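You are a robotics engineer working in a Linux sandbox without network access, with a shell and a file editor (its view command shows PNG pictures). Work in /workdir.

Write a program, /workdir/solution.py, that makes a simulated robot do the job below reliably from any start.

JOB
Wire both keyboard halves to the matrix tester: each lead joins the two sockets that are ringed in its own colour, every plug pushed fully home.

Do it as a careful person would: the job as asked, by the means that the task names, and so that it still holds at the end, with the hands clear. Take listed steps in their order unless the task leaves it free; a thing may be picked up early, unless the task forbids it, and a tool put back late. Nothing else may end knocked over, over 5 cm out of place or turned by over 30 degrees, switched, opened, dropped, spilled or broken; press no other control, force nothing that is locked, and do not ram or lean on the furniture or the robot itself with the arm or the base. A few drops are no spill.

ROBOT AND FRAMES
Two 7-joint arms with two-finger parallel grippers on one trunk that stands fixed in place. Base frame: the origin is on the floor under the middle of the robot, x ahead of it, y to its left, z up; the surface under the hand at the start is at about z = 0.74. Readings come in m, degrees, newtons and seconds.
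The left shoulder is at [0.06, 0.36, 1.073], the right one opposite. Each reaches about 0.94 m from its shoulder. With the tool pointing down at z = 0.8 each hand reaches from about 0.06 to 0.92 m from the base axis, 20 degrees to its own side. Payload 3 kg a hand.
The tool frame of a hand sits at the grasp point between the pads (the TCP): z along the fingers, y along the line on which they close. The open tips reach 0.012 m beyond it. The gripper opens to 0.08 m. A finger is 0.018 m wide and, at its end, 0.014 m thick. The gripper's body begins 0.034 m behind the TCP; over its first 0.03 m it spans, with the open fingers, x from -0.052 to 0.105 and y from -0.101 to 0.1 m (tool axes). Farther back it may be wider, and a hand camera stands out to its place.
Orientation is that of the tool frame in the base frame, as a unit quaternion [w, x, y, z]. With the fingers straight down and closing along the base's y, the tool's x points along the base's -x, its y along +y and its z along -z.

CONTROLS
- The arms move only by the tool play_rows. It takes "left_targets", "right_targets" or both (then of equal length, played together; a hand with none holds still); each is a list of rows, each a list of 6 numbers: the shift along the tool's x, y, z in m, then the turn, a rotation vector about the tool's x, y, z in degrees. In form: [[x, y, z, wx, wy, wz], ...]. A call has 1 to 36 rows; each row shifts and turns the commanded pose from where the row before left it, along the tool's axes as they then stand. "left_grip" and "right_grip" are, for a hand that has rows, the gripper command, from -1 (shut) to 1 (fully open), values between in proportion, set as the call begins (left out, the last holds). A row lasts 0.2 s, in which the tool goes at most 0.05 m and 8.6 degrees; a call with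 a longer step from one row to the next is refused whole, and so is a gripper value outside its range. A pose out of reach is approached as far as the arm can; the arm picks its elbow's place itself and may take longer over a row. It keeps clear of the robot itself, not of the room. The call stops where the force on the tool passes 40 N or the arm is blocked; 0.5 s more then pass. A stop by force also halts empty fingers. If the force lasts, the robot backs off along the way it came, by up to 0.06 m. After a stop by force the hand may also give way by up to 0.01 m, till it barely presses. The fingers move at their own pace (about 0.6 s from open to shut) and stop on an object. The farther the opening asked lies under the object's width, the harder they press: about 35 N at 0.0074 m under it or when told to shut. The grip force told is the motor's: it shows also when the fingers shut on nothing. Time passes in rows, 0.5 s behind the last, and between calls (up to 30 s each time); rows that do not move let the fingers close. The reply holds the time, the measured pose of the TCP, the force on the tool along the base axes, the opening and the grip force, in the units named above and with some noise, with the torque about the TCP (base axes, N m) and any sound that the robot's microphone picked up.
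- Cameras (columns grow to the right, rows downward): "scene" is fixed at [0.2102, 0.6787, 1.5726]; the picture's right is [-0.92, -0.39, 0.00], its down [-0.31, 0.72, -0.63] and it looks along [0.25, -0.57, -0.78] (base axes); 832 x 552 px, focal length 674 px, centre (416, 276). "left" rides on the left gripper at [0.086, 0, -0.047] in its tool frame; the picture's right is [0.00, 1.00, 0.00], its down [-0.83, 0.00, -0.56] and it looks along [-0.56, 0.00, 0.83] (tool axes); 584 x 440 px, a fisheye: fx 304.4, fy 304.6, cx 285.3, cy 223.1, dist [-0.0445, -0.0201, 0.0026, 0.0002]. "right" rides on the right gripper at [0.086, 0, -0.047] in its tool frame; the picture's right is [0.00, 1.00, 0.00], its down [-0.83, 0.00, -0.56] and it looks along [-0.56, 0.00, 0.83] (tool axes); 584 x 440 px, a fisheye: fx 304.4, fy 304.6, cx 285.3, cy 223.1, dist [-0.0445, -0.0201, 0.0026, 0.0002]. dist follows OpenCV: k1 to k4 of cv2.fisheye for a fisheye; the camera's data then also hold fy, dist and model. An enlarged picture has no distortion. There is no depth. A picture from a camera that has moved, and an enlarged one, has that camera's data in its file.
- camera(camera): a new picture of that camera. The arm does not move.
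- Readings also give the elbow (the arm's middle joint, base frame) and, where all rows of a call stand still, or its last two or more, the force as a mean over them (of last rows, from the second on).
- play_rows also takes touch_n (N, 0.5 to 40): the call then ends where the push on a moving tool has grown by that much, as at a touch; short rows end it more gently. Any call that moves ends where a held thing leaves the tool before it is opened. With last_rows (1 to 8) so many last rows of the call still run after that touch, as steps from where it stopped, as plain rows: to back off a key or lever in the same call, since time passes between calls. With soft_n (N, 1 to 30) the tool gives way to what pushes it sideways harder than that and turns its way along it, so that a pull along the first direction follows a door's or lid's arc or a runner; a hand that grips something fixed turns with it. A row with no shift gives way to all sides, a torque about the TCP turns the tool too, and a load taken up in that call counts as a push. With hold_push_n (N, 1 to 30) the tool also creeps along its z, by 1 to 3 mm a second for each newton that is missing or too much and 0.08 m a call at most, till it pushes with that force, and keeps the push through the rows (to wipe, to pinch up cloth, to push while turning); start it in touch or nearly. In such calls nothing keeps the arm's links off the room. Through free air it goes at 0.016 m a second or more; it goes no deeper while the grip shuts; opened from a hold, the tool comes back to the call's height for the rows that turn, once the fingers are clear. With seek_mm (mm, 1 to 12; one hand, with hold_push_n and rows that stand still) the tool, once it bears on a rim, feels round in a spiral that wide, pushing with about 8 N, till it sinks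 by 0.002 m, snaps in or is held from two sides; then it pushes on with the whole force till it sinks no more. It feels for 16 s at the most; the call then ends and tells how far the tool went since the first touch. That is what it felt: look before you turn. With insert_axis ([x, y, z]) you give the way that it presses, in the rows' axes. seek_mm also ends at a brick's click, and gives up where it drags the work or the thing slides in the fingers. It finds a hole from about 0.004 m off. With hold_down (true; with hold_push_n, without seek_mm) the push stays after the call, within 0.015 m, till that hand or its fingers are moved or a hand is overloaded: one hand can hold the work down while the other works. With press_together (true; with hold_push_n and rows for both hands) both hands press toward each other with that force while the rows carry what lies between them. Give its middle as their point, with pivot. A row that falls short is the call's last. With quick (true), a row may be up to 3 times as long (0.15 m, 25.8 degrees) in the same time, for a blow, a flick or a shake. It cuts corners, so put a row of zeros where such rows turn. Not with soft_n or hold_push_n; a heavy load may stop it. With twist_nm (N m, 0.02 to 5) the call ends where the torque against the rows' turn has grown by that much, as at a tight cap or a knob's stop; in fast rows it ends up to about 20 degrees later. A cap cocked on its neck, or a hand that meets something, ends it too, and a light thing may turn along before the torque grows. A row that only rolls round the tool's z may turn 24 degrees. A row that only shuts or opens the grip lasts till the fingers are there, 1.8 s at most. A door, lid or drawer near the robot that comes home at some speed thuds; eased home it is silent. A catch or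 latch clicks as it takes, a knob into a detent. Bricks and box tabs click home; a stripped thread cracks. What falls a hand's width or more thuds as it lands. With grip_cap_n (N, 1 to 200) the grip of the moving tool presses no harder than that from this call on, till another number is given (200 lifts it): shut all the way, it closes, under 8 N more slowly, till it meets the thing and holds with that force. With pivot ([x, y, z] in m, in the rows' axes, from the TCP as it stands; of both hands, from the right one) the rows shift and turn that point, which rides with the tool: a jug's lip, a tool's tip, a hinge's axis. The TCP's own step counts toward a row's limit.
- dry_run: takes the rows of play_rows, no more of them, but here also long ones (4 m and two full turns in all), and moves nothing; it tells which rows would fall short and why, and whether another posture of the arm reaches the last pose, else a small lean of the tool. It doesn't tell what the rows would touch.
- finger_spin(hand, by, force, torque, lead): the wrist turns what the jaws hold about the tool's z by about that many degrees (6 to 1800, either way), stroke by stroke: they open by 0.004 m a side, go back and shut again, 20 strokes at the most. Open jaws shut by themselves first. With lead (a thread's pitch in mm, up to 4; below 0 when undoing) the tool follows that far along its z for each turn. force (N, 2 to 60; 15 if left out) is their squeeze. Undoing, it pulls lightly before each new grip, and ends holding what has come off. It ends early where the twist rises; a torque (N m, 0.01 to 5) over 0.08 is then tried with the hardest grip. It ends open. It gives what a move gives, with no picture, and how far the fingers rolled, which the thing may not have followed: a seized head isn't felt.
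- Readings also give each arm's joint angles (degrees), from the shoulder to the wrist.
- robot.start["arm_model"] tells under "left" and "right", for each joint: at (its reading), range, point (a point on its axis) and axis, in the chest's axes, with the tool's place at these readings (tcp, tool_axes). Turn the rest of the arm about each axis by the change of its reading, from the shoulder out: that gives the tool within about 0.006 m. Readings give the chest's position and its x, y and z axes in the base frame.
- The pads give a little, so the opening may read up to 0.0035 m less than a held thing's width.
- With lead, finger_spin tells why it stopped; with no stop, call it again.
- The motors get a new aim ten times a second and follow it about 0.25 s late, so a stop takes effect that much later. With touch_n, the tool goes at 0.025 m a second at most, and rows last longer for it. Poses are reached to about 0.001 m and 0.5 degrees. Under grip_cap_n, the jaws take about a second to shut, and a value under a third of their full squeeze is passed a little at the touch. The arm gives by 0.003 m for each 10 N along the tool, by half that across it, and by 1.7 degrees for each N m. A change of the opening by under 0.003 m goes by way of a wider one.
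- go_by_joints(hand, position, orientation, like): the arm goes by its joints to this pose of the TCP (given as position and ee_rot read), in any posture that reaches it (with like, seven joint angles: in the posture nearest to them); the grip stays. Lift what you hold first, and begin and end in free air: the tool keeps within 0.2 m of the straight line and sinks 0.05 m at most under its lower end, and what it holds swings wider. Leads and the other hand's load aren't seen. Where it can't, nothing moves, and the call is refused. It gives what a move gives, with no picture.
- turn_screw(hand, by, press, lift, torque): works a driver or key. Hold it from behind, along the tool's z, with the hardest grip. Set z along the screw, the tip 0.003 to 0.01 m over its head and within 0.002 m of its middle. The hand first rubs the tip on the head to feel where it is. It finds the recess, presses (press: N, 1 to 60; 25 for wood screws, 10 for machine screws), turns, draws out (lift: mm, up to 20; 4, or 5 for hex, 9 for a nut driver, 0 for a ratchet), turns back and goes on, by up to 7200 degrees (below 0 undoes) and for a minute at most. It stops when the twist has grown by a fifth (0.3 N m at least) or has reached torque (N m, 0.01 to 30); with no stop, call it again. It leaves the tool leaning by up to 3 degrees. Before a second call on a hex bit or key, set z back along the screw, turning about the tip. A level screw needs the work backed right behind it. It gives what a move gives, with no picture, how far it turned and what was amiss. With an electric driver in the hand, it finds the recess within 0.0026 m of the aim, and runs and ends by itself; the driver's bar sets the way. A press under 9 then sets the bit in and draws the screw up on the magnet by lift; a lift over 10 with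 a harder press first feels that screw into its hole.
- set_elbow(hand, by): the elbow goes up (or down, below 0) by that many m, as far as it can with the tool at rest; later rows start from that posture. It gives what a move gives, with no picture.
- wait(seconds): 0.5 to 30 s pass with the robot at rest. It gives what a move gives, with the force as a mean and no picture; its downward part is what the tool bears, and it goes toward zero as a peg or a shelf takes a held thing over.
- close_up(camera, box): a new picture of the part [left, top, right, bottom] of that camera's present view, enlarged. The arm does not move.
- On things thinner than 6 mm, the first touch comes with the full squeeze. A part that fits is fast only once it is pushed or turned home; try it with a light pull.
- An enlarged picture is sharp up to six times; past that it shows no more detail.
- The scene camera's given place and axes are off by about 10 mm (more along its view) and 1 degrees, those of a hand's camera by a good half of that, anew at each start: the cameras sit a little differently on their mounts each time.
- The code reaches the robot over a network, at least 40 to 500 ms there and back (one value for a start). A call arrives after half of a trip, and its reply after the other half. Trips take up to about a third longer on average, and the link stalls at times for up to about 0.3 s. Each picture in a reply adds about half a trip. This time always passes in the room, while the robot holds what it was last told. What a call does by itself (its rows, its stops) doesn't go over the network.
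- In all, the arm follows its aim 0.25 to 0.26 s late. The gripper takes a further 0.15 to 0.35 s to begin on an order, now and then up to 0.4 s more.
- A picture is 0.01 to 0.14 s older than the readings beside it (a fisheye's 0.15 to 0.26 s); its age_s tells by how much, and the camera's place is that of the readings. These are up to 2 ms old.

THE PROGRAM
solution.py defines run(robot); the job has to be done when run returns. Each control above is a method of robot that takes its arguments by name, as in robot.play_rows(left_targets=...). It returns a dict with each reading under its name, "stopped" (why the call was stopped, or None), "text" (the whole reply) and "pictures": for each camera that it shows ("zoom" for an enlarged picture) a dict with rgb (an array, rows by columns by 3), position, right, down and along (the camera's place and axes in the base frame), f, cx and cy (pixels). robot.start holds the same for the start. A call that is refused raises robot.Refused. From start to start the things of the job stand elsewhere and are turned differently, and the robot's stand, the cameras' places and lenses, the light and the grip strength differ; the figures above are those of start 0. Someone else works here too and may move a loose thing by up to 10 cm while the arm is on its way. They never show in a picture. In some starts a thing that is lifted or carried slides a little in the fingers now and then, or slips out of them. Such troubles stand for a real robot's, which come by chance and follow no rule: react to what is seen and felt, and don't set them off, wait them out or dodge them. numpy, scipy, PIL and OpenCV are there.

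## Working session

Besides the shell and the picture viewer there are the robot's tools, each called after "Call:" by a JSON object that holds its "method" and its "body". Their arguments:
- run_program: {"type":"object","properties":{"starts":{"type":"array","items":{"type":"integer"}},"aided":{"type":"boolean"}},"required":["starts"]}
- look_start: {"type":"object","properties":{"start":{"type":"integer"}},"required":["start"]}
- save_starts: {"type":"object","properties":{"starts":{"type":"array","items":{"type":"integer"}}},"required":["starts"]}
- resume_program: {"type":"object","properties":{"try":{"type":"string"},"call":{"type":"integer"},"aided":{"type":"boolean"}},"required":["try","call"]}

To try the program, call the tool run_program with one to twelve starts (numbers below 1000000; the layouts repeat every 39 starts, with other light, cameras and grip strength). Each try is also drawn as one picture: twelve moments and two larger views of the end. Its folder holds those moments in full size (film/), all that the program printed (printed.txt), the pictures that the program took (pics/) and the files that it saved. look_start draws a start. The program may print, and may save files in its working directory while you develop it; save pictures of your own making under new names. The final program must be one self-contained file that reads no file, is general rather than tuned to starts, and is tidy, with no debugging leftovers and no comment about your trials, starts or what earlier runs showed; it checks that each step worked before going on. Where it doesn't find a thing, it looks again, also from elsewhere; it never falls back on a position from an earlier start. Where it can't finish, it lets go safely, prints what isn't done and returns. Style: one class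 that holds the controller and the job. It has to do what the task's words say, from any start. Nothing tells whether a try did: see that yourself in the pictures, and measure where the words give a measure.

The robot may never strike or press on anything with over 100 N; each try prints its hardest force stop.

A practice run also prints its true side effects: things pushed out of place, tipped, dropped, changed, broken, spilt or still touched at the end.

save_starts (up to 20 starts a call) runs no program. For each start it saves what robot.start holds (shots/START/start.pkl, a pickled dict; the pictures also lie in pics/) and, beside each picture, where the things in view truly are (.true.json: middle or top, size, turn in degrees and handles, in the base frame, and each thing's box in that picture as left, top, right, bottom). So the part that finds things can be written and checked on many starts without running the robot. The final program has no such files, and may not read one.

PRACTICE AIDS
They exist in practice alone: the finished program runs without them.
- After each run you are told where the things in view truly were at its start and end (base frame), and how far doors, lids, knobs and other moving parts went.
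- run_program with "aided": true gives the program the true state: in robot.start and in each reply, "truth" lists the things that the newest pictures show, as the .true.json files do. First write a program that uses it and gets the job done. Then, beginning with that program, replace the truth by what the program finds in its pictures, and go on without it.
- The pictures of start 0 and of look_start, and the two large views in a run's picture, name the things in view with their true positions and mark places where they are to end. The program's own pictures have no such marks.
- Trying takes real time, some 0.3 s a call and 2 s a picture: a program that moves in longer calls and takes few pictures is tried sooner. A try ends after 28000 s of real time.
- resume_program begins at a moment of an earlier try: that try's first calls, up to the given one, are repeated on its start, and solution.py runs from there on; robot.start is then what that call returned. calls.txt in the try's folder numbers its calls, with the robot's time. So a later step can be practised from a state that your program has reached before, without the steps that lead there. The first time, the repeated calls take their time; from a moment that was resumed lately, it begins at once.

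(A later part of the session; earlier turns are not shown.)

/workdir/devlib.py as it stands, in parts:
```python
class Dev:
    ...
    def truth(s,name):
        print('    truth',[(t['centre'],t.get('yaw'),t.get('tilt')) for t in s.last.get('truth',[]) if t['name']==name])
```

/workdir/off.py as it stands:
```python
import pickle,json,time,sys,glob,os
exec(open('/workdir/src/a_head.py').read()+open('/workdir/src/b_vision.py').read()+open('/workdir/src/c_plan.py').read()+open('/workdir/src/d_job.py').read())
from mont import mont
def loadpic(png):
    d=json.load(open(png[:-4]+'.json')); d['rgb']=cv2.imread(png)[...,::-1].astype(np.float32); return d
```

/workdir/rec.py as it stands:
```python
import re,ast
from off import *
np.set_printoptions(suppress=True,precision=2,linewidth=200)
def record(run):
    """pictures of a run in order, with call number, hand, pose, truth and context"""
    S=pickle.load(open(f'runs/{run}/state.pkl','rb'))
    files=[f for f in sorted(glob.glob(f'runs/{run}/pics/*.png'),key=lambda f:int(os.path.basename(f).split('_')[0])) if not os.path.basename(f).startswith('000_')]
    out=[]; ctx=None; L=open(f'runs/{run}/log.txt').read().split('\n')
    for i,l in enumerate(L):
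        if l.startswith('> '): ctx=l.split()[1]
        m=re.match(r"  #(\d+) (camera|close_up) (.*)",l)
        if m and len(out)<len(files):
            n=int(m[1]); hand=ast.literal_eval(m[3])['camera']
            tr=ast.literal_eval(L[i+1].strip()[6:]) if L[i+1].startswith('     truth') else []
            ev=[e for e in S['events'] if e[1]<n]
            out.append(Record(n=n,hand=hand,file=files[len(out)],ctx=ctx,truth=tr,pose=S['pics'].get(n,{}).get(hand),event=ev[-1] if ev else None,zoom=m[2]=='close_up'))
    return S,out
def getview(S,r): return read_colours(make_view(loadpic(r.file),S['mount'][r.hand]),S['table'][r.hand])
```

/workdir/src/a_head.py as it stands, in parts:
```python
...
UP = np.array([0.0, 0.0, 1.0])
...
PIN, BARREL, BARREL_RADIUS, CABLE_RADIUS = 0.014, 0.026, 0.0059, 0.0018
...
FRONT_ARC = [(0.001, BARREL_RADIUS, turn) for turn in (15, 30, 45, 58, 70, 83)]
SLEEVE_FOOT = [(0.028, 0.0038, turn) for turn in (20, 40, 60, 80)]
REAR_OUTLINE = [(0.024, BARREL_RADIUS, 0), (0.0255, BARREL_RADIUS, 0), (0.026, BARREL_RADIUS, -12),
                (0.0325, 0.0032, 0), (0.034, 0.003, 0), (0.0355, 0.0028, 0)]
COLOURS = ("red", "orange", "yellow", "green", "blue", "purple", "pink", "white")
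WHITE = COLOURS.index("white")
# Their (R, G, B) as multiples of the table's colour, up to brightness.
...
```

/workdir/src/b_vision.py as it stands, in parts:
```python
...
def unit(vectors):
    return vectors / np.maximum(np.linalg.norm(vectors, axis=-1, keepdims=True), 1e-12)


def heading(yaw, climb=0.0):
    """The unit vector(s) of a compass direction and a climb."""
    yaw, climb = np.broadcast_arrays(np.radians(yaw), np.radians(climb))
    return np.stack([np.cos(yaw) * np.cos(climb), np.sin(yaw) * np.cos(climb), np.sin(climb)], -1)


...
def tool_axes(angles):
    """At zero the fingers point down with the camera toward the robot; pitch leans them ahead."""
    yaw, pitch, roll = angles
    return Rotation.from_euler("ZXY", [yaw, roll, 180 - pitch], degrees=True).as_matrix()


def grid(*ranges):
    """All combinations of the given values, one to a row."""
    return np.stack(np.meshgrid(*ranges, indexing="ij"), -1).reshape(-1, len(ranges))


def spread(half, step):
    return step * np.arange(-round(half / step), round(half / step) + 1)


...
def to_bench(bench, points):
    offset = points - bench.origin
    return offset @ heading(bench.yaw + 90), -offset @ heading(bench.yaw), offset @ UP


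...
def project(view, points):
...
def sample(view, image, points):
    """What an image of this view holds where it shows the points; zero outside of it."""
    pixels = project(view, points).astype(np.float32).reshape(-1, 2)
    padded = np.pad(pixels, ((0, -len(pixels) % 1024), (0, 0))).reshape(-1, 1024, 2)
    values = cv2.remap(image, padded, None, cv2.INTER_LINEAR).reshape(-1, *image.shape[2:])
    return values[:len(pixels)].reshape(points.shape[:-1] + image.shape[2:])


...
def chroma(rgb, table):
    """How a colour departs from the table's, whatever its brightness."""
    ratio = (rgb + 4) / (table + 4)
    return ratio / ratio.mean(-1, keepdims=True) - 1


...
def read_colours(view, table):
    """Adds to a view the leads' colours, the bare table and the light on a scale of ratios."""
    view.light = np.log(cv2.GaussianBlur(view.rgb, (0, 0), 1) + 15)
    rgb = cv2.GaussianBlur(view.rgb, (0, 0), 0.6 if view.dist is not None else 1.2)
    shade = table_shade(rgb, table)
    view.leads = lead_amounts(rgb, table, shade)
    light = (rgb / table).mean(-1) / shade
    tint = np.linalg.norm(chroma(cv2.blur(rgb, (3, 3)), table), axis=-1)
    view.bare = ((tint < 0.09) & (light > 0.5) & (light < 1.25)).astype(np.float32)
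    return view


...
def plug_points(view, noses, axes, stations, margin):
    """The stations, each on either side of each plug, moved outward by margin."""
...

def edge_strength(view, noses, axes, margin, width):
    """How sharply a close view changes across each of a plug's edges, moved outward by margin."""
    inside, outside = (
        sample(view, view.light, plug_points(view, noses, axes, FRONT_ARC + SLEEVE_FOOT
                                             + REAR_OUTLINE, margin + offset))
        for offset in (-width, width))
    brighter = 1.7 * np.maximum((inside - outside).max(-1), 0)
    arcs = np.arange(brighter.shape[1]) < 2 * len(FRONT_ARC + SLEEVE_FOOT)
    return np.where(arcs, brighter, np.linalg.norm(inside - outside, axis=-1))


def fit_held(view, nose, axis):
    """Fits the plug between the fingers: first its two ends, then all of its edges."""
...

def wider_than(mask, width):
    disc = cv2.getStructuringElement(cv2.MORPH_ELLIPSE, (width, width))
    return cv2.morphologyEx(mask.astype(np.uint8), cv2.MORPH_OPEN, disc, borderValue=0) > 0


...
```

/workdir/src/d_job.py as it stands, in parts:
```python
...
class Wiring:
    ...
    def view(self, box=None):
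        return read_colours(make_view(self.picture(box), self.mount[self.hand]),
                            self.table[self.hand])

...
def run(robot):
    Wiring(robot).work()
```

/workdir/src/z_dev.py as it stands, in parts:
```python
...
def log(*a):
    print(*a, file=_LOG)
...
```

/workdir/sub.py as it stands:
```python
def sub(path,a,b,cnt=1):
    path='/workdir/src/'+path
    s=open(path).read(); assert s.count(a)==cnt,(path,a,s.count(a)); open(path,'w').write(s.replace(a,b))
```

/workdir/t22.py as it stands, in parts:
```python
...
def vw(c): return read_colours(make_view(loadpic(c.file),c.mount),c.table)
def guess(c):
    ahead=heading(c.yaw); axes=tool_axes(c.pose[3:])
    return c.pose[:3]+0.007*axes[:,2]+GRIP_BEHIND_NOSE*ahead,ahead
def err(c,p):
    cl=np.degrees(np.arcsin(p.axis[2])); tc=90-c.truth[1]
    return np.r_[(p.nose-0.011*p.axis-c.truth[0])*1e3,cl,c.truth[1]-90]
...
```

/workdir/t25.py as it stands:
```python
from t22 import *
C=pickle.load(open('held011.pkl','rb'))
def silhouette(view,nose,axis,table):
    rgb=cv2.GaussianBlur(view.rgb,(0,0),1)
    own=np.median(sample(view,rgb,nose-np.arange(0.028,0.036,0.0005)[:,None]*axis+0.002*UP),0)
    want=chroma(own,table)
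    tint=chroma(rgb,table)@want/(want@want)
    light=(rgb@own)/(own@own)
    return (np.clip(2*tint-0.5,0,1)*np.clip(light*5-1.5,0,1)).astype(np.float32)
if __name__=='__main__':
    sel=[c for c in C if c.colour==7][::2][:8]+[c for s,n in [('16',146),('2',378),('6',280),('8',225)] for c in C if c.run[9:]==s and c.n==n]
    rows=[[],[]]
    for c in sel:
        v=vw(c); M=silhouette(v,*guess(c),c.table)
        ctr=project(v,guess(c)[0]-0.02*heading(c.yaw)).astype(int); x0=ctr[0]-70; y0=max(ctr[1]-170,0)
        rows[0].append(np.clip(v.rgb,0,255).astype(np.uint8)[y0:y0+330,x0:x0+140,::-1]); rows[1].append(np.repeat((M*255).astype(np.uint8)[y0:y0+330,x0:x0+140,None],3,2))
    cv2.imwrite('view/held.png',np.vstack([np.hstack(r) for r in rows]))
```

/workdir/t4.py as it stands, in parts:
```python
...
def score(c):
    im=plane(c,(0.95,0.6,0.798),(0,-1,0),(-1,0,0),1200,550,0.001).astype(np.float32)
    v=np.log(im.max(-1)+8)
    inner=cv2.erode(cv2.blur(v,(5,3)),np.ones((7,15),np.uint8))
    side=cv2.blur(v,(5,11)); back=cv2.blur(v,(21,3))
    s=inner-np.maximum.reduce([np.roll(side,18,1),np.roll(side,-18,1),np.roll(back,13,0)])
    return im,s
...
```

View /workdir/view/held.png

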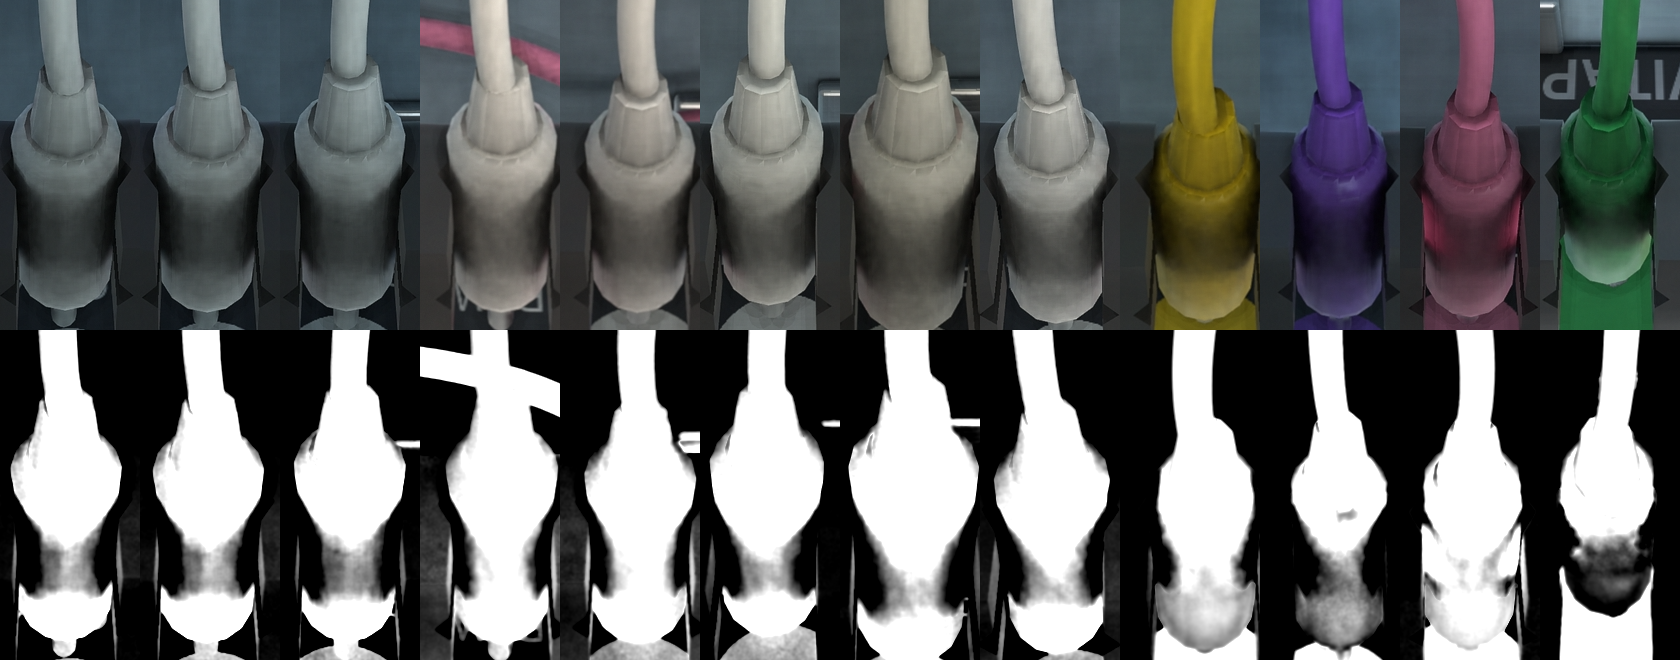

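```bash
cd /workdir && cat > t26.py <<'E'
from t22 import *
C=pickle.load(open('held011.pkl','rb'))
last=None; D=[]
for c in C:
    L=open(f'runs/{c.run}/log.txt').read().split('\n')
    i=[k for k,l in enumerate(L) if l.startswith('  #%d '%c.n)][0]
    j=max(k for k in range(i) if 'grip=-1' in L[k]); f=max(k for k in range(i) if L[k].startswith('    fit'))
    pose=np.array(re.search(r'rows \((.*?)\)',L[j])[1].split(),float)
    mid=np.array(re.search(r'middle=\((.*?)\)',L[f])[1].split(),float); yaw=float(re.search(r'yaw=(\S+)',L[f])[1])
    A=tool_axes(pose[3:]); nose=(mid+BARREL/2*heading(yaw)-pose[:3])@A; ax=heading(yaw)@A
    nose[1]=0; ax[1]=0; ax=unit(ax); c.nose,c.axis=nose,ax; c.first=(c.run,j)!=last; last=(c.run,j); c.width=float(re.search(r' w (\S+)',L[j])[1])
    if c.truth and c.first:
        B=tool_axes(c.pose[3:]); d=(np.array(c.truth[0])-c.pose[:3])@B-(nose-0.011*ax); dt=c.truth[1]-90-np.degrees(np.arcsin((B@ax)[2]))
        D.append(np.r_[d*1e3,dt])
        if abs(d[0])>0.0022 or abs(d[2])>0.0012 or abs(dt)>2: print(c.run,c.n,COLOURS[c.colour],D[-1].round(1),'tilt on table',L[f-1][10:])
D=np.array(D); print(len(D),np.median(D,0),np.median(np.abs(D-np.median(D,0)),0)*1.5)
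pickle.dump(C,open('held011.pkl','wb'))
E
python3 t26.py
```

```text
011_start12 90 red [-0.1  0.4  1.3  1.2] tilt on table  [([0.597, 0.012, 0.746], 90), ([0.609, 0.361, 0.746], 90)]
011_start12 129 yellow [-0.3  0.3  1.   4.1] tilt on table  [([0.521, -0.013, 0.746], 90), ([0.56, 0.334, 0.746], 90)]
011_start12 149 yellow [-0.4  0.   1.2  2.2] tilt on table  [([0.662, 0.158, 0.778], 90), ([0.562, -0.113, 0.746], 90)]
011_start12 272 blue [-1.4  0.6  0.8  3.1] tilt on table  [([0.524, -0.026, 0.746], 90), ([0.662, -0.294, 0.778], 91)]
011_start16 128 yellow [-2.6  0.5 -0.5 -0.1] tilt on table  [([0.661, 0.004, 0.746], 90), ([0.685, 0.352, 0.746], 90)]
011_start16 146 yellow [-2.4  0.2 -0.2 -0.1] tilt on table  [([0.762, 0.158, 0.778], 90), ([0.578, -0.104, 0.746], 90)]
011_start6 64 blue [-1.3  0.4  0.9  3.9] tilt on table  [([0.495, -0.287, 0.746], 90), ([0.662, -0.022, 0.778], 90)]
011_start6 161 red [-2.9  0.5  0.5 -0.4] tilt on table  [([0.661, 0.28, 0.778], 91), ([0.478, 0.027, 0.746], 90)]
011_start6 187 orange [-2.6  0.5  0.4  3.9] tilt on table  [([0.409, 0.126, 0.746], 90), ([0.457, 0.472, 0.746], 90)]
011_start6 248 green [-2.8 -0.1  0.1  0.2] tilt on table  [([0.454, -0.001, 0.746], 90), ([0.662, 0.244, 0.778], 90)]
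011_start8 204 green [-2.4 -0.7 -0.8  3.8] tilt on table  [([0.557, 0.0, 0.746], 90), ([0.588, 0.348, 0.746], 90)]
81 [-0.53  0.11  0.11  0.01] [1.35 0.37 0.59 0.47]
```

```bash
cd /workdir && cat > t27.py <<'E'
from t25 import *
ST=[(0.023,0.0059,0),(0.0245,0.0059,0),(0.026,0.0059,0),(0.026,0.0059,-12),(0.026,0.0059,-24),(0.026,0.0059,-34),(0.026,0.0059,-44),(0.0325,0.0032,0),(0.034,0.003,0),(0.0355,0.0028,0),(0.036,0.0027,-15),(0.036,0.0027,-30),(0.036,0.0027,-45)]
out=[]
for c in C:
    v=vw(c); p=fit_held(v,*guess(c))
    if p.match<0.88: continue
    M=silhouette(v,*guess(c),c.table); ms=spread(0.0008,0.00004)
    vals=np.array([sample(v,M,plug_points(v,p.nose[None],p.axis[None],ST,m)[0]) for m in ms])
    out.append(ms[0]+0.00004*(vals.sum(0)-0.5))
out=np.array(out).reshape(len(out),-1,2).transpose(1,0,2).reshape(len(ST),-1)*1e3
for s,o in zip(ST,out): print(s,np.percentile(o,[10,25,50,75,90]).round(2))
E
python3 t27.py
```

```text
(0.023, 0.0059, 0) [-0.16 -0.08 -0.02  0.04  0.09]
(0.0245, 0.0059, 0) [-0.18 -0.1  -0.02  0.05  0.09]
(0.026, 0.0059, 0) [-0.34 -0.24 -0.15 -0.07 -0.  ]
(0.026, 0.0059, -12) [-0.53 -0.45 -0.37 -0.28 -0.19]
(0.026, 0.0059, -24) [-0.58 -0.51 -0.42 -0.36 -0.3 ]
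(0.026, 0.0059, -34) [-0.6  -0.5  -0.42 -0.36 -0.3 ]
(0.026, 0.0059, -44) [-0.58 -0.46 -0.36 -0.28 -0.22]
(0.0325, 0.0032, 0) [-0.09 -0.05 -0.02  0.01  0.07]
(0.034, 0.003, 0) [-0.11 -0.07 -0.04 -0.02  0.  ]
(0.0355, 0.0028, 0) [-0.19 -0.08 -0.05 -0.03 -0.01]
(0.036, 0.0027, -15) [-0.36 -0.23 -0.08 -0.03  0.01]
(0.036, 0.0027, -30) [-0.4  -0.3  -0.16 -0.    0.27]
(0.036, 0.0027, -45) [-0.4  -0.24  0.07  0.74  0.82]
```

```bash
cd /workdir && python3 - <<'E'
from sub import sub
s=open('src/b_vision.py').read()
a=s.index('def edge_strength'); b=s.index('def wider_than')
new='''def silhouette(view, plug):
    """How fully each pixel of a close view has the colour of the given plug's sleeve."""
    rgb = cv2.GaussianBlur(view.rgb, (0, 0), 1)
    sleeve = plug.nose - np.linspace(0.028, 0.036, 17)[:, None] * plug.axis + 0.002 * UP
    own = np.median(sample(view, rgb, sleeve), 0)
    tint = chroma(own, view.table)
    alike = chroma(rgb, view.table) @ tint / max(tint @ tint, 0.005)
    light = rgb @ own / max(own @ own, 1)
    return (np.clip(2 * alike - 0.5, 0, 1) * np.clip(5 * light - 1.5, 0, 1)).astype(np.float32)


def front_edge(view, noses, axes, margin, width):
    """How sharply the light falls off across each plug's front arc, moved outward by margin."""
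    inside, outside = (sample(view, view.light, plug_points(view, noses, axes, FRONT_ARC, offset))
                       for offset in (margin - width, margin + width))
    return np.clip(1.7 * (inside - outside).max(-1), 0, None)


def rear_edge(view, shape, noses, axes, margin, width):
    """How sharply a silhouette ends at each plug's rear outline, moved outward by margin."""
    inside, outside = (sample(view, shape, plug_points(view, noses, axes, REAR_OUTLINE, offset))
                       for offset in (margin - width, margin + width))
    return inside - outside


def fit_held(view, expected):
    """Fits the plug between the fingers: first its two ends, then all of its edges."""
    side = unit(np.cross(expected.axis, UP))
    frame = np.array([expected.axis, side, np.cross(side, expected.axis)])
    doubt = np.array([0.003, 0.001, 0.001, 0.04, 0.12])
    shape = silhouette(view, expected)

    def posed(x):
        return (expected.nose + x[:3] @ frame)[None], unit(expected.axis + x[3:] @ frame[1:])[None]

    def ends(noses, axes):
        return noses - np.array([[FRONT_ARC[0][0]], [0.03]]) * axes

    def pixels(x, margin=0.0):
        return project(view, plug_points(view, *posed(x), FRONT_ARC + REAR_OUTLINE, margin)[0])

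    def edges(x, margin):
        return np.c_[front_edge(view, *posed(x), margin, 0.0001),
                     0.3 * rear_edge(view, shape, *posed(x), margin, 0.00015)][0]

    across = np.array([side, np.cross(side, unit(expected.nose - view.position))])
    shifts = grid(spread(0.0016, 0.0002), spread(0.009, 0.00015)) @ across
    tries = expected.nose + shifts, np.tile(expected.axis, (len(shifts), 1))
    scores = (np.sqrt(np.minimum(front_edge(view, *tries, 0, 0.00015), 0.6)),
              rear_edge(view, shape, *tries, 0, 0.0003))
    seen = project(view, ends(expected.nose, expected.axis)
                   + shifts[[score.mean(1).argmax() for score in scores]])
    x = least_squares(lambda x: np.r_[(project(view, ends(*posed(x))) - seen).ravel(), x / doubt],
                      np.zeros(5), x_scale=doubt).x
    for reach in (0.0006, 0.0004):
        margins = spread(reach, 0.00005)
        strength = np.array([edges(x, margin) for margin in margins])
        spots = np.array([pixels(x, margin) for margin in margins])
        seen = spots[strength.argmax(0), np.arange(spots.shape[1])]
        weight = np.clip(strength.max(0) / 0.12, 0, 1)
        normals = unit(spots[-1] - spots[0]) * weight[:, None] / 1.3
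        result = least_squares(lambda x: np.r_[((pixels(x) - seen) * normals).sum(1), x / doubt],
                               x, loss="soft_l1", x_scale=doubt)
        x = result.x
    return Record(nose=posed(x)[0][0], axis=posed(x)[1][0],
                  match=np.mean(weight * (np.abs(result.fun[:-5]) < 1.3)))


def seat_gap(view, socket, yaw):
    """How far the nose of the plug in a socket stands off from it; None if no plug is there."""
    tries = grid(np.arange(-0.002, PIN, 0.0002), spread(0.001, 0.00025))
    noses = socket.centre + tries @ heading(yaw + np.array([180, 90]))
    axes = np.tile(heading(yaw), (len(noses), 1))
    shape = silhouette(view, Record(nose=socket.centre - 0.002 * axes[0], axis=axes[0]))
    scores = rear_edge(view, shape, noses, axes, 0, 0.0005).mean(1)
    body = noses[scores.argmax()] - np.linspace(0.02, 0.034, 15)[:, None] * axes[0]
    there = scores.max() > 0.4 and sample(view, view.leads[socket.colour], body).mean() > 0.5
    return tries[scores.argmax(), 0] if there else None


'''
open('src/b_vision.py','w').write(s[:a]+new+s[b:])
sub('b_vision.py','''    view.light = np.log(''','''    view.table = table
    view.light = np.log(''')
s=open('src/a_head.py').read()
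a=s.index('SLEEVE_FOOT ='); b=s.index('COLOURS =')
open('src/a_head.py','w').write(s[:a]+'''REAR_OUTLINE = ([(0.0235, BARREL_RADIUS, 0), (0.025, 0.00585, 0)]
                + [(0.026, 0.0055, turn) for turn in (-12, -23, -34, -44)]
                + [(0.0325, 0.0032, 0), (0.034, 0.003, 0), (0.0355, 0.00275, 0),
                   (0.036, 0.0026, -15), (0.036, 0.0026, -30)])
'''+s[b:])
E
cat > t28.py <<'E'
from t22 import *
C=pickle.load(open('held011.pkl','rb'))
def expected(c,rng=None):
    A=tool_axes(c.pose[3:]); return Record(nose=c.pose[:3]+A@c.nose,axis=A@c.axis)
if __name__=='__main__':
  E=[];Ms=[];t=time.process_time()
  for c in C:
    ex=expected(c); p=fit_held(vw(c),ex); dc=np.degrees(np.arcsin(p.axis[2])-np.arcsin(ex.axis[2])); Ms.append(p.match)
    if c.truth:
        e=err(c,p); E.append(e)
        if abs(e[0])>2.3 or abs(e[3]-e[4])>1.7 or p.match<0.7: print(' ',c.run,c.n,COLOURS[c.colour],'pitch %.0f'%c.pose[4],e.round(1),'%.2f'%p.match)
    elif abs(dc)>2.5 or p.match<0.7: print('     ',c.run,c.n,COLOURS[c.colour],'pitch %.0f'%c.pose[4],'dclimb %.1f'%dc,((p.nose-ex.nose)*1e3).round(1),'%.2f'%p.match)
  E=np.array(E); print(np.median(E[:,:3],0),E[:,:3].std(0),np.mean(E[:,3]-E[:,4]),np.std(E[:,3]-E[:,4]),np.percentile(Ms,[0,10,50]),(time.process_time()-t)/len(C))
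E
python3 t28.py
```

```text
  011_start0 49 yellow pitch 0 [ 2.1 -0.8 -0.4  2.9  1. ] 0.88
  011_start0 88 green pitch -0 [ 3.7 -1.1 -1.1  3.2  0. ] 0.85
  011_start0 107 green pitch 0 [ 2.6 -0.9 -1.1  2.1  0. ] 0.94
  011_start11 47 red pitch 1 [ 0.2 -0.7 -0.9  1.7  0. ] 0.94
      011_start11 289 white pitch -0 dclimb 0.5 [-1.7  1.2  1.2] 0.66
      011_start11 308 white pitch 0 dclimb -3.9 [-2.1  1.5  0.9] 0.79
      011_start11 313 white pitch 1 dclimb -3.7 [-2.   1.   0.8] 0.76
      011_start12 62 pink pitch -0 dclimb 4.2 [ 0.3 -0.4  0.3] 0.82
  011_start12 170 green pitch 0 [ 3.  -0.4  0.1  1.5  0. ] 0.91
  011_start12 272 blue pitch 0 [ 3.  -0.9 -0.5  5.8  3. ] 0.85
      011_start12 293 white pitch -1 dclimb 7.4 [-1.9 -0.3  1.9] 0.79
      011_start12 328 purple pitch -0 dclimb 2.2 [ 4.6 -0.4 -0.5] 0.69
      011_start15 343 purple pitch -0 dclimb 3.8 [ 0.8 -0.2 -0.3] 1.00
  011_start16 128 yellow pitch 0 [ 2.8  0.9 -1.6  4.1  0. ] 0.76
  011_start16 150 yellow pitch 12 [1.1 0.9 0.2 6.7 6. ] 0.63
  011_start16 209 orange pitch 0 [ 2.4  1.3 -0.   0.3 -1. ] 0.91
  011_start2 71 blue pitch -0 [ 2.8  1.2 -1.4  3.3  0. ] 0.85
  011_start2 76 blue pitch 9 [ 2.1  1.  -0.4 12.  10. ] 0.94
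      011_start2 392 purple pitch 12 dclimb -4.7 [ 1.4  0.9 -2.1] 1.00
      011_start2 403 purple pitch 14 dclimb -5.3 [-1.5  1.2 -2. ] 0.91
  011_start6 64 blue pitch -0 [ 3.   0.  -0.1  5.   4. ] 0.92
  011_start6 95 yellow pitch -0 [ 1.7  1.4 -0.5  1.9  0. ] 0.78
  011_start6 113 yellow pitch 0 [ 6.1  1.3 -3.3  8.   0. ] 0.82
  011_start6 120 yellow pitch 10 [ 4.6  1.2 -0.6 12.3  9. ] 0.82
  011_start6 142 red pitch -0 [ 2.8  1.1 -1.7  1.6 -1. ] 0.94
  011_start6 161 red pitch 0 [ 3.2  1.4 -1.8  2.8  0. ] 0.77
  011_start6 167 red pitch 9 [ 3.   2.1 -1.3 11.7  9. ] 0.78
  011_start6 187 orange pitch -0 [ 4.1  1.3 -1.5  9.2  4. ] 0.74
  011_start6 208 orange pitch 0 [ 3.3  1.4 -1.6  4.6  2. ] 0.91
  011_start6 229 green pitch -0 [ 3.5  1.5 -1.1  3.4  0. ] 0.87
  011_start6 248 green pitch -0 [ 5.4  2.  -3.   6.6  0. ] 0.90
  011_start6 259 green pitch 9 [ 2.9  1.5 -0.7  6.3  4. ] 0.85
  011_start8 42 blue pitch -0 [ 0.8 -0.7 -1.3  2.2  0. ] 0.79
  011_start8 204 green pitch 10 [ 6.   0.1 -1.8  7.   4. ] 0.86
  011_start8 211 green pitch 15 [ 6.5 -0.6 -0.3 11.8  9. ] 0.87
  011_start8 218 green pitch 16 [ 5.  -1.  -0.3 12.1 10. ] 0.73
  011_start8 225 green pitch 15 [ 5.8 -0.6 -0.6 12.3  9. ] 0.77
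  011_start8 271 green pitch 2 [-1.1 -0.3  1.  -0.4  1. ] 0.67
      011_start8 388 purple pitch 10 dclimb -3.0 [-2.3 -0.2  0.1] 0.91
[ 0.73 -0.01  0.13] [1.87 0.97 1.  ] 0.8847459192847916 1.6176959857819369 [0.63 0.76 0.88] 0.5818247828181818
```

```bash
cd /workdir && cat > t29.py <<'E'
from t28 import *
import off
T=[c for c in C if c.truth]; V=[vw(c) for c in T]
src=open('src/b_vision.py').read(); f=src[src.index('def fit_held'):src.index('def seat_gap')]
R0=list(REAR_OUTLINE); F0=list(FRONT_ARC)
def test(name,dz,dc,rear,front,sig=1.3,shrink=0):
    off.REAR_OUTLINE=[(a,r-(shrink if r>0.005 else 0),t) for a,r,t in rear]; off.FRONT_ARC=front
    exec(f.replace('0.001, 0.04, 0.12',f'{dz}, 0.04, {dc}').replace('/ 1.3',f'/ {sig}'),vars(off))
    E=[]
    for c,v in zip(T,V):
        p=off.fit_held(v,expected(c)); e=err(c,p); d=e[3]-e[4]
        z0=pickle.load(open(f'runs/{c.run}/state.pkl','rb'))['bench'].origin[2]-0.74
        E.append([e[0],e[2]-z0*1e3,d,e[2]-z0*1e3+25*np.radians(d),p.match])
    E=np.array(E); print(name,'mean',E.mean(0).round(2),'std',E.std(0).round(2),'max',np.abs(E[:,:4]).max(0).round(1),'minmatch %.2f'%E[:,4].min(),flush=True)
import sys
if sys.argv[1]=='a':
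    test('base',0.001,0.12,R0,F0)
    test('dz.5',0.0005,0.12,R0,F0)
    test('nosides',0.001,0.12,R0[3:],F0)
    test('nosides dz.5',0.0005,0.12,R0[3:],F0)
else:
    test('nosides dz.5 dc.06 s2',0.0005,0.06,R0[3:],F0,2.0)
    test('nosides front',0.0005,0.12,R0[3:],F0[1:])
    test('sleeve only',0.0005,0.12,R0[5:],F0[1:])
    test('dz.3',0.0003,0.08,R0[3:],F0)
E
(python3 t29.py a & python3 t29.py b; wait)
```

```text
base mean [ 1.09 -0.11  0.88  0.28  0.89] std [1.87 0.89 1.62 0.46 0.08] max [6.5 3.3 8.  1.5] minmatch 0.63
dz.5 mean [ 1.12 -0.12  0.89  0.27  0.89] std [1.84 0.82 1.51 0.45 0.07] max [6.7 3.  7.3 1.5] minmatch 0.66
nosides mean [0.68 0.03 0.5  0.25 0.91] std [1.18 0.65 1.57 0.46 0.07] max [ 3.2  2.9 10.6  1.8] minmatch 0.62
nosides dz.5 mean [ 0.89 -0.06  0.65  0.22  0.9 ] std [1.21 0.57 1.54 0.48 0.07] max [ 2.9  2.2 10.3  2.3] minmatch 0.58bash:  3540 Killed                     python3 t29.py b
```

```bash
cd /workdir && python3 - <<'E'
s=open('t29.py').read()
s=s.replace("V=[vw(c) for c in T]","V=[]\nfor c in T:\n    v=vw(c); v.leads=v.bare=None; V.append(v)")
s=s.replace("        E.append(","        if abs(d)>3.5: print('   ',c.run,c.n,e.round(1),round(p.match,2))\n        E.append(")
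open('t29.py','w').write(s)
E
python3 t29.py b
cat > t23.py <<'E'
from t28 import *
def draw(c,p):
    v=vw(c); im=np.clip(v.rgb*1.4,0,255).astype(np.uint8)[...,::-1].copy(); M=silhouette(v,expected(c))
    cs,_=cv2.findContours((M>0.5).astype(np.uint8),cv2.RETR_LIST,cv2.CHAIN_APPROX_NONE); cv2.drawContours(im,cs,-1,(255,255,255),1)
    for q in project(v,plug_points(v,p.nose[None],p.axis[None],FRONT_ARC+REAR_OUTLINE,0)[0]): cv2.circle(im,tuple(np.round(q).astype(int)),2,(255,255,0),-1)
    ctr=project(v,guess(c)[0]-0.02*heading(c.yaw)).astype(int)
    h,w=im.shape[:2]; x0=int(np.clip(ctr[0]-90,0,w-180)); y0=int(np.clip(ctr[1]-170,0,h-340))
    im=cv2.resize(im[y0:y0+340,x0:x0+180],None,fx=1.5,fy=1.5); cv2.putText(im,'%s %d %.0f %.2f'%(c.run[9:],c.n,np.degrees(np.arcsin(p.axis[2])),p.match),(2,14),0,0.5,(255,255,255),1)
    return im
if __name__=='__main__':
    want=[('16',128),('6',113),('6',187),('6',248),('8',204),('0',88)]
    cv2.imwrite('view/held.png',np.hstack([draw(c,fit_held(vw(c),expected(c))) for s,n in want for c in C if c.run[9:]==s and c.n==n]))
E
python3 t23.py
```

```text
    011_start6 113 [-0.   0.9  2.  -9.8  0. ] 0.62
nosides dz.5 dc.06 s2 mean [ 0.83 -0.02  0.57  0.23  0.96] std [1.15 0.52 1.44 0.47 0.05] max [3.3 2.  9.8 2.3] minmatch 0.62
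    011_start6 113 [  0.2   0.8   2.  -10.1   0. ] 0.59
nosides front mean [ 0.94 -0.08  0.68  0.21  0.91] std [1.26 0.58 1.54 0.48 0.07] max [ 3.6  1.9 10.1  2.5] minmatch 0.59
    011_start6 113 [  0.2   0.8   2.  -10.1   0. ] 0.7
    011_start6 248 [ -0.4   1.6   2.1 -10.1   0. ] 0.68
sleeve only mean [0.74 0.01 0.56 0.25 0.91] std [1.25 0.61 1.89 0.55 0.07] max [ 3.3  2.  10.1  2.5] minmatch 0.64
    011_start6 113 [ 0.1  0.9  2.  -9.9  0. ] 0.58
dz.3 mean [ 1.06 -0.13  0.79  0.21  0.91] std [1.34 0.57 1.55 0.48 0.07] max [4.5 1.9 9.9 2.4] minmatch 0.58
```

View /workdir/view/held.png

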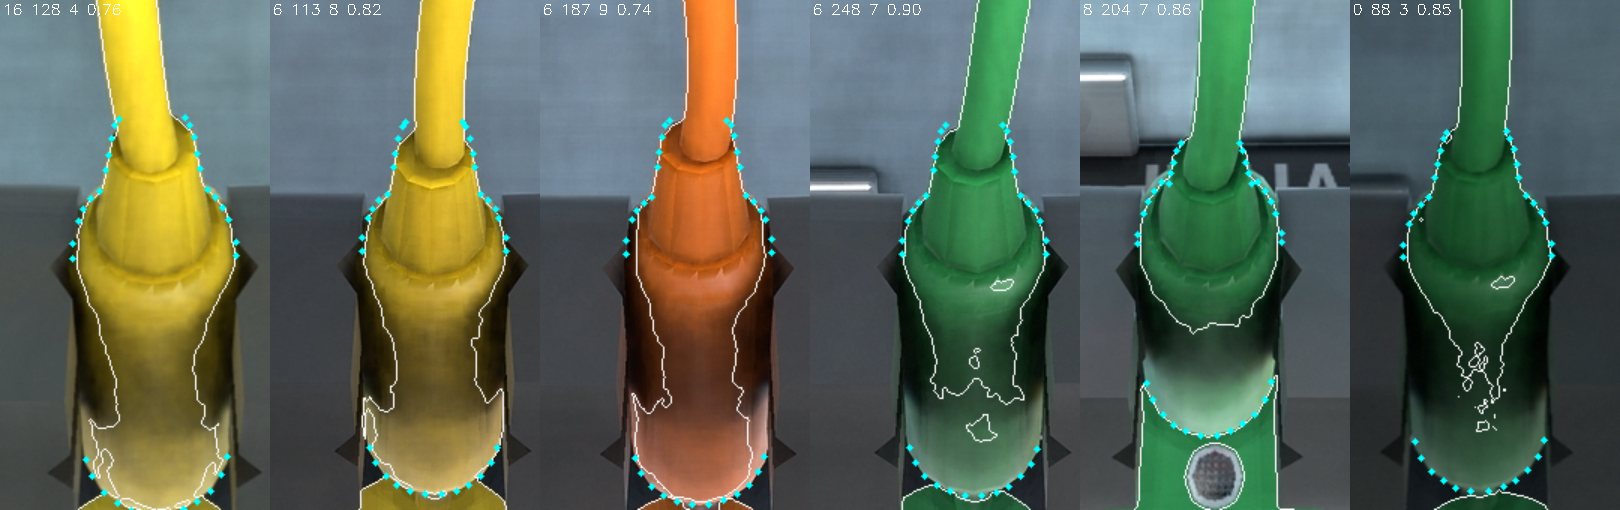

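```bash
cd /workdir && cat > t30.py <<'E'
from t28 import *
import off
off.REAR_OUTLINE=REAR_OUTLINE[3:]
for s,n in (('6',113),('6',248),('8',204),('0',49)):
    c=[c for c in C if c.run[9:]==s and c.n==n][0]; view=vw(c); ex=expected(c); shape=silhouette(view,ex)
    side = unit(np.cross(ex.axis, UP)); across = np.array([side, np.cross(side, unit(ex.nose - view.position))])
    g=grid(spread(0.0016, 0.0002), spread(0.009, 0.0005)); shifts = g @ across
    tries = ex.nose + shifts, np.tile(ex.axis, (len(shifts), 1))
    for w in (0.0003,0.0006):
        print(s,n,w,(rear_edge(view, shape, *tries, 0, w).mean(1).reshape(17,-1).max(0)*100).round().astype(int))
    print((np.sqrt(np.minimum(front_edge(view, *tries, 0, 0.00025), 0.6)).mean(1).reshape(17,-1).max(0)*100).round().astype(int))
E
python3 t30.py
```

```text
6 113 0.0003 [ 9 11 12 12 11 12 13 13 13 13 14 15 16 17 22 24 26 29 29 25 25 11  5 15 19 23 24 23 20 25 30 31 24 23 18 19 14]
6 113 0.0006 [14 16 18 18 19 19 20 22 23 24 25 25 25 30 32 34 35 36 40 47 48 51 53 45 44 42 42 40 42 37 37 33 31 30 28 29 23]
[45 38 34 34 34 33 29 29 24 24 22 21 19 18 16 19 21 17 22 23 40 63 45 29 27 28 25 16 21 30 29 27 21 24 17 21 18]
6 248 0.0003 [ 6  6  6  6  6  6  6  6  6  6  6 10 12 11 10 12 17 18 21 23 29 38 16 19 26 23 27 24 22 20 23 29 26 20 17 20 17]
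6 248 0.0006 [10 12 11 11 11 10 11  9 10 10 12 12 13 17 18 21 25 26 30 37 44 50 82 78 64 53 40 39 36 35 33 32 28 27 31 34 27]
[43 36 30 31 30 29 27 22 21 21 19 18 16 14 14 16 21 16 19 21 34 69 49 31 27 24 27 15 16 17 15 16 20 24 19 19 20]
8 204 0.0003 [18 18 18 18 18 18 19 19 20 21 20 22 23 24 22 24 22 26 42 48 43 50 36 22 27 29 26 21 18 16 15 15 17 14 19 20 15]
8 204 0.0006 [31 31 30 30 29 29 30 30 31 31 31 31 31 38 43 38 40 52 63 71 78 62 53 38 34 34 32 31 31 27 24 25 30 26 32 33 22]
[39 42 44 44 52 57 64 58 49 36 31 23 15 14 14 14 13 11 17 16 23 35 77 71 28 33 30 26 24 30 36 32 44 36 27 20 18]
0 49 0.0003 [ 9 10 11 12 13 13 13 13 12 12 12 12 12 13 17 21 26 26 34 42 72 83 56 36 30 27 24 22 19 24 28 28 23 19 13 15 10]
0 49 0.0006 [16 17 18 18 19 20 21 22 23 23 22 22 24 26 32 33 40 49 55 74 94 96 86 64 49 41 35 32 38 38 36 31 31 25 24 23 23]
[39 36 32 28 28 26 25 24 20 19 20 20 21 18 18 14 16 16 23 35 77 62 37 29 28 18 17 19 20 23 21 23 28 30 20 15 15]
```

```bash
cd /workdir && cat > t31.py <<'E'
from t28 import *
import off
V=[]
for c in C:
    v=vw(c); v.leads=v.bare=None; V.append(v)
Z0={r:pickle.load(open(f'runs/{r}/state.pkl','rb'))['bench'].origin[2]-0.74 for r in {c.run for c in C}}
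FOOT=[(0.028, 0.0038, turn) for turn in (20, 40, 60, 80)]
def sil(view, plug, g):
    rgb = cv2.GaussianBlur(view.rgb, (0, 0), 1)
    sleeve = plug.nose - np.linspace(0.028, 0.036, 17)[:, None] * plug.axis + 0.002 * UP
    own = np.median(sample(view, rgb, sleeve), 0)
    tint = chroma(own, view.table)
    alike = chroma(rgb, view.table) @ tint / max(tint @ tint, 0.005)
    light = rgb @ own / max(own @ own, 1)
    gate = 0.4 if tint@tint<0.25**2 else g
    return (np.clip(2 * alike - 0.5, 0, 1) * np.clip(2*light/gate - 1.5, 0, 1)).astype(np.float32)
def fit(view, expected, mode, rear, g, dz, sig, loss):
    side = unit(np.cross(expected.axis, UP))
    frame = np.array([expected.axis, side, np.cross(side, expected.axis)])
    doubt = np.array([0.003, 0.001, dz, 0.04, 0.1])
    shape = sil(view, expected,g)
    arcs=FRONT_ARC+(FOOT if 'f' in mode else []); ST=arcs+rear
    def posed(x): return (expected.nose + x[:3] @ frame)[None], unit(expected.axis + x[3:] @ frame[1:])[None]
    def ends(noses, axes): return noses - np.array([[FRONT_ARC[0][0]], [0.03]]) * axes
    def pixels(x, margin=0.0): return project(view, plug_points(view, *posed(x), ST, margin)[0])
    def step(im,n,a,st,m,w): return sample(view,im,plug_points(view,n,a,st,m-w))-sample(view,im,plug_points(view,n,a,st,m+w))
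    def edges(x, m):
        p=posed(x)
        return np.c_[np.clip(1.7*step(view.light,*p,arcs,m,0.0001).max(-1),0,None), 0.3*step(shape,*p,rear,m,0.00015) if 's' in mode else np.linalg.norm(step(view.light,*p,rear,m,0.0001),axis=-1)][0]
    across = np.array([side, np.cross(side, unit(expected.nose - view.position))])
    shifts = grid(spread(0.0016, 0.0002), spread(0.009, 0.00015)) @ across
    tries = expected.nose + shifts, np.tile(expected.axis, (len(shifts), 1))
    scores = (np.sqrt(np.minimum(front_edge(view, *tries, 0, 0.00015), 0.6)), step(shape,*tries,rear,0,0.0006)+step(shape,*tries,rear,0,0.0003))
    seen = project(view, ends(expected.nose, expected.axis) + shifts[[score.mean(1).argmax() for score in scores]])
    x = least_squares(lambda x: np.r_[(project(view, ends(*posed(x))) - seen).ravel(), x / doubt], np.zeros(5), x_scale=doubt).x
    for reach in (0.0007, 0.0004):
        margins = spread(reach, 0.00005)
        strength = np.array([edges(x, margin) for margin in margins])
        spots = np.array([pixels(x, margin) for margin in margins])
        seen = spots[strength.argmax(0), np.arange(spots.shape[1])]
        weight = np.clip(strength.max(0) / 0.12, 0, 1)
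        normals = unit(spots[-1] - spots[0]) * weight[:, None] / sig
        result = least_squares(lambda x: np.r_[((pixels(x) - seen) * normals).sum(1), x / doubt], x, loss=loss, x_scale=doubt)
        x = result.x
    return Record(nose=posed(x)[0][0], axis=posed(x)[1][0], match=np.mean(weight * (np.abs(result.fun[:-5]) < 1.3)))
def test(*a):
    E=[];o=[]
    for c,v in zip(C,V):
        if not c.truth: continue
        p=fit(v,expected(c),*a); e=err(c,p); d=e[3]-e[4]; z0=Z0[c.run]
        E.append([e[0],e[2]-z0*1e3,d,e[2]-z0*1e3+25*np.radians(d),p.match])
    E=np.array(E); print(a[0],len(a[1]),a[2:],'mean',E.mean(0).round(2),'std',E.std(0).round(2),'max',np.abs(E[:,:4]).max(0).round(1),'minmatch %.2f'%E[:,4].min(),flush=True)
R=REAR_OUTLINE
if __name__=='__main__':
  test('s',R[3:],0.15,0.0007,1.5,'soft_l1')
  test('f',R[3:],0.15,0.0007,1.5,'cauchy')
  test('',R[3:],0.15,0.0007,1.5,'cauchy')
  test('fs',R[3:],0.15,0.0007,1.5,'cauchy')
  test('f',R[3:],0.4,0.0007,1.5,'cauchy')
  test('',R[3:],0.15,0.0005,2,'soft_l1')
E
time python3 t31.py
```

```text
s 8 (0.15, 0.0007, 1.5, 'soft_l1') mean [ 0.79 -0.03  0.68  0.26  0.94] std [1.24 0.58 1.12 0.4  0.06] max [4.2 2.  4.9 1.3] minmatch 0.70
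f 8 (0.15, 0.0007, 1.5, 'cauchy') mean [0.35 0.18 0.11 0.23 0.84] std [1.28 0.53 0.61 0.44 0.06] max [4.1 1.8 2.3 1.3] minmatch 0.69
 8 (0.15, 0.0007, 1.5, 'cauchy') mean [ 0.9  -0.16  0.73  0.16  0.85] std [2.07 0.89 1.97 0.45 0.07] max [ 9.5  5.4 13.1  1.3] minmatch 0.64
fs 8 (0.15, 0.0007, 1.5, 'cauchy') mean [0.26 0.3  0.   0.3  0.93] std [0.88 0.46 0.53 0.42 0.05] max [2.1 1.5 2.1 1.4] minmatch 0.72
f 8 (0.4, 0.0007, 1.5, 'cauchy') mean [0.37 0.18 0.11 0.23 0.84] std [1.33 0.54 0.62 0.45 0.06] max [4.7 1.8 2.3 1.3] minmatch 0.69
 8 (0.15, 0.0005, 2, 'soft_l1') mean [ 1.09 -0.2   0.8   0.15  0.9 ] std [1.56 0.62 1.26 0.43 0.04] max [3.7 1.9 5.7 1.3] minmatch 0.82
real	3m19.959s
user	3m9.665s
sys	0m10.106s
```

```bash
cd /workdir && python3 - <<'E'
from sub import sub
s=open('src/b_vision.py').read()
a=s.index('def silhouette'); b=s.index('def wider_than')
new='''def silhouette(view, plug):
    """How fully each pixel of a close view has the colour of the given plug's sleeve."""
    rgb = cv2.GaussianBlur(view.rgb, (0, 0), 1)
    sleeve = plug.nose - np.linspace(0.028, 0.036, 17)[:, None] * plug.axis + 0.002 * UP
    own = np.median(sample(view, rgb, sleeve), 0)
    tint = chroma(own, view.table)
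    alike = chroma(rgb, view.table) @ tint / max(tint @ tint, 0.005)
    light = rgb @ own / max(own @ own, 1) / (0.4 if np.linalg.norm(tint) < 0.25 else 0.15)
    return (np.clip(2 * alike - 0.5, 0, 1) * np.clip(2 * light - 1.5, 0, 1)).astype(np.float32)


def fall(view, image, plugs, stations, width, margin=0.0):
    """By how much an image falls across the stations of the plugs, moved outward by margin."""
    inside, outside = (sample(view, image, plug_points(view, *plugs, stations, margin + offset))
                       for offset in (-width, width))
    return inside - outside


def rear_match(view, shape, plugs):
    """Near 1 for the plugs whose rear outline is that of a silhouette."""
    return np.mean([fall(view, shape, plugs, REAR_OUTLINE, w) for w in (0.0003, 0.0006)], (0, 2))


def fit_held(view, expected):
    """Fits the plug between the fingers: first its two ends, then all of its edges."""
    side = unit(np.cross(expected.axis, UP))
    frame = np.array([expected.axis, side, np.cross(side, expected.axis)])
    doubt = np.array([0.003, 0.001, 0.0007, 0.04, 0.1])
    shape = silhouette(view, expected)

    def posed(x):
        return (expected.nose + x[:3] @ frame)[None], unit(expected.axis + x[3:] @ frame[1:])[None]

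    def ends(noses, axes):
        return noses - np.array([[0.001], [0.03]]) * axes

    def pixels(x, margin=0.0):
        stations = FRONT_ARC + SLEEVE_FOOT + REAR_OUTLINE
        return project(view, plug_points(view, *posed(x), stations, margin)[0])

    def edges(x, margin):
        arcs = fall(view, view.light, posed(x), FRONT_ARC + SLEEVE_FOOT, 0.0001, margin)
        outline = fall(view, shape, posed(x), REAR_OUTLINE, 0.00015, margin)
        return np.r_[14 * arcs[0].max(-1), 2.5 * outline[0]]

    across = np.array([side, np.cross(side, unit(expected.nose - view.position))])
    shifts = grid(spread(0.0016, 0.0002), spread(0.009, 0.00015)) @ across
    tries = expected.nose + shifts, np.tile(expected.axis, (len(shifts), 1))
    front = np.clip(fall(view, view.light, tries, FRONT_ARC, 0.00015).max(-1), 0, 0.35)
    best = [np.sqrt(front).mean(1).argmax(), rear_match(view, shape, tries).argmax()]
    seen = project(view, ends(expected.nose, expected.axis) + shifts[best])
    x = least_squares(lambda x: np.r_[(project(view, ends(*posed(x))) - seen).ravel(), x / doubt],
                      np.zeros(5), x_scale=doubt).x
    for reach in (0.0007, 0.0004):
        margins = spread(reach, 0.00005)
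        strength = np.array([edges(x, margin) for margin in margins])
        spots = np.array([pixels(x, margin) for margin in margins])
        seen = spots[strength.argmax(0), np.arange(spots.shape[1])]
        weight = np.clip(strength.max(0), 0, 1)
        normals = unit(spots[-1] - spots[0]) * weight[:, None] / 1.5
        result = least_squares(lambda x: np.r_[((pixels(x) - seen) * normals).sum(1), x / doubt],
                               x, loss="cauchy", x_scale=doubt)
        x = result.x
    return Record(nose=posed(x)[0][0], axis=posed(x)[1][0],
                  match=np.mean(weight * (np.abs(result.fun[:-5]) < 1.3)))


def seat_gap(view, socket, yaw):
    """How far the nose of the plug in a socket stands off from it; None if no plug is there."""
    ahead = heading(yaw)
    tries = grid(np.arange(-0.002, PIN, 0.0002), spread(0.001, 0.00025))
    noses = socket.centre + tries @ heading(yaw + np.array([180, 90]))
    plugs = noses, np.tile(ahead, (len(noses), 1))
    shape = silhouette(view, Record(nose=socket.centre - 0.002 * ahead, axis=ahead))
    front = np.clip(fall(view, view.light, plugs, FRONT_ARC, 0.0003).max(-1), 0, 0.35)
    best = (rear_match(view, shape, plugs) + np.sqrt(front).mean(1)).argmax()
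    body = noses[best] - np.linspace(0.02, 0.034, 15)[:, None] * ahead
    return tries[best, 0] if sample(view, view.leads[socket.colour], body).mean() > 0.5 else None


'''
open('src/b_vision.py','w').write(s[:a]+new+s[b:])
s=open('src/a_head.py').read()
a=s.index('REAR_OUTLINE ='); b=s.index('COLOURS =')
open('src/a_head.py','w').write(s[:a]+'''SLEEVE_FOOT = [(0.028, 0.0038, turn) for turn in (20, 40, 60, 80)]
REAR_OUTLINE = [(0.026, 0.0055, -23), (0.026, 0.0055, -34), (0.026, 0.0055, -44),
                (0.0325, 0.0032, 0), (0.034, 0.003, 0), (0.0355, 0.00275, 0),
                (0.036, 0.0026, -15), (0.036, 0.0026, -30)]
'''+s[b:])
E
python3 t28.py
cat > t32.py <<'E'
from rec import *
import copy
for run in sorted(glob.glob(f'runs/{sys.argv[1]}_start*')):
    run=run[5:]; S,P=record(run); G=[];H=[]
    for r in P:
        if r.zoom and r.ctx=='inspect':
            v=getview(S,r); u=to_bench(S['bench'],r.pose[:3])[0]
            for s in S['sockets']:
                if abs(s.u-u)<0.06:
                    G.append(seat_gap(v,s,S['bench'].yaw)); s2=copy.copy(s); s2.centre=s.centre+0.004*heading(S['bench'].yaw); H.append(seat_gap(v,s2,S['bench'].yaw))
    f=lambda G:' '.join('%4.1f'%(g*1e3) if g is not None else 'None' for g in G)
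    print(run[9:].ljust(2),f(G),'| +4: %.1f..%.1f'%(min(h or 0 for h in H)*1e3,max(h or 0 for h in H)*1e3))
E
python3 t32.py 011
```

```text
      011_start12 62 pink pitch -0 dclimb 4.1 [ 0.4 -0.4  0.2] 0.90
      011_start12 293 white pitch -1 dclimb 8.1 [-1.4 -0.3  1.7] 0.87
      011_start15 48 pink pitch 10 dclimb -5.1 [-2.6  0.  -0.9] 0.71
      011_start15 343 purple pitch -0 dclimb 3.7 [ 0.7 -0.2 -0.3] 0.93
  011_start2 71 blue pitch -0 [ 1.9  1.2 -0.8  2.1  0. ] 0.79
      011_start2 386 purple pitch 11 dclimb -3.0 [-1.1  1.   0.2] 0.87
      011_start2 392 purple pitch 12 dclimb -7.3 [-2.   0.9 -1.3] 0.86
      011_start2 403 purple pitch 14 dclimb -6.2 [-3.1  1.2 -1.6] 0.92
      011_start6 307 pink pitch -0 dclimb -2.6 [0.9 0.6 0.5] 0.84
      011_start6 311 pink pitch 11 dclimb -3.2 [0.2 0.4 0.3] 0.82
      011_start8 388 purple pitch 10 dclimb -2.6 [-2.  -0.2  0.1] 0.90
[ 0.29 -0.03  0.4 ] [0.88 0.97 0.59] 0.002665637456597493 0.5302269926521581 [0.71 0.83 0.92] 0.5525661989939393
0   0.4  0.4  0.4  0.6 -0.2  0.0  0.2  0.0  0.2  0.4  0.2 -0.2 | +4: 3.8..4.6
11 -0.6 -0.4  0.2  0.0  0.2  0.0  0.6  0.4 -0.4 -0.2 -0.4 -0.4 | +4: 3.4..4.6
12 -0.2  0.0  0.0  0.0 -0.4 -0.2  0.2  0.0 -0.2  0.0 -0.2 -0.4 | +4: 3.6..4.2
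15  0.0  0.2  0.4  0.6  0.0  0.2  0.4  0.6  0.0  0.4  0.2 -0.2 | +4: 3.8..4.6
16  0.0  0.2  0.2  0.4  0.4  0.0  0.4  0.0  0.0  0.4  0.8  0.0 | +4: 4.0..4.8
2  -0.2  0.2  0.8  0.2  0.4  0.0  0.6  0.4  0.2  0.4  0.2  0.0 | +4: 3.8..4.8
6   0.2  0.6  0.6  0.2  0.2  0.0  0.6  0.2  0.2  1.2  0.2  0.4 | +4: 4.0..5.2
8   0.0  0.0 -0.4 -0.2  0.4  0.4  0.6  0.4 -0.4 -0.4 -0.4 -0.6 | +4: 3.4..4.6
```

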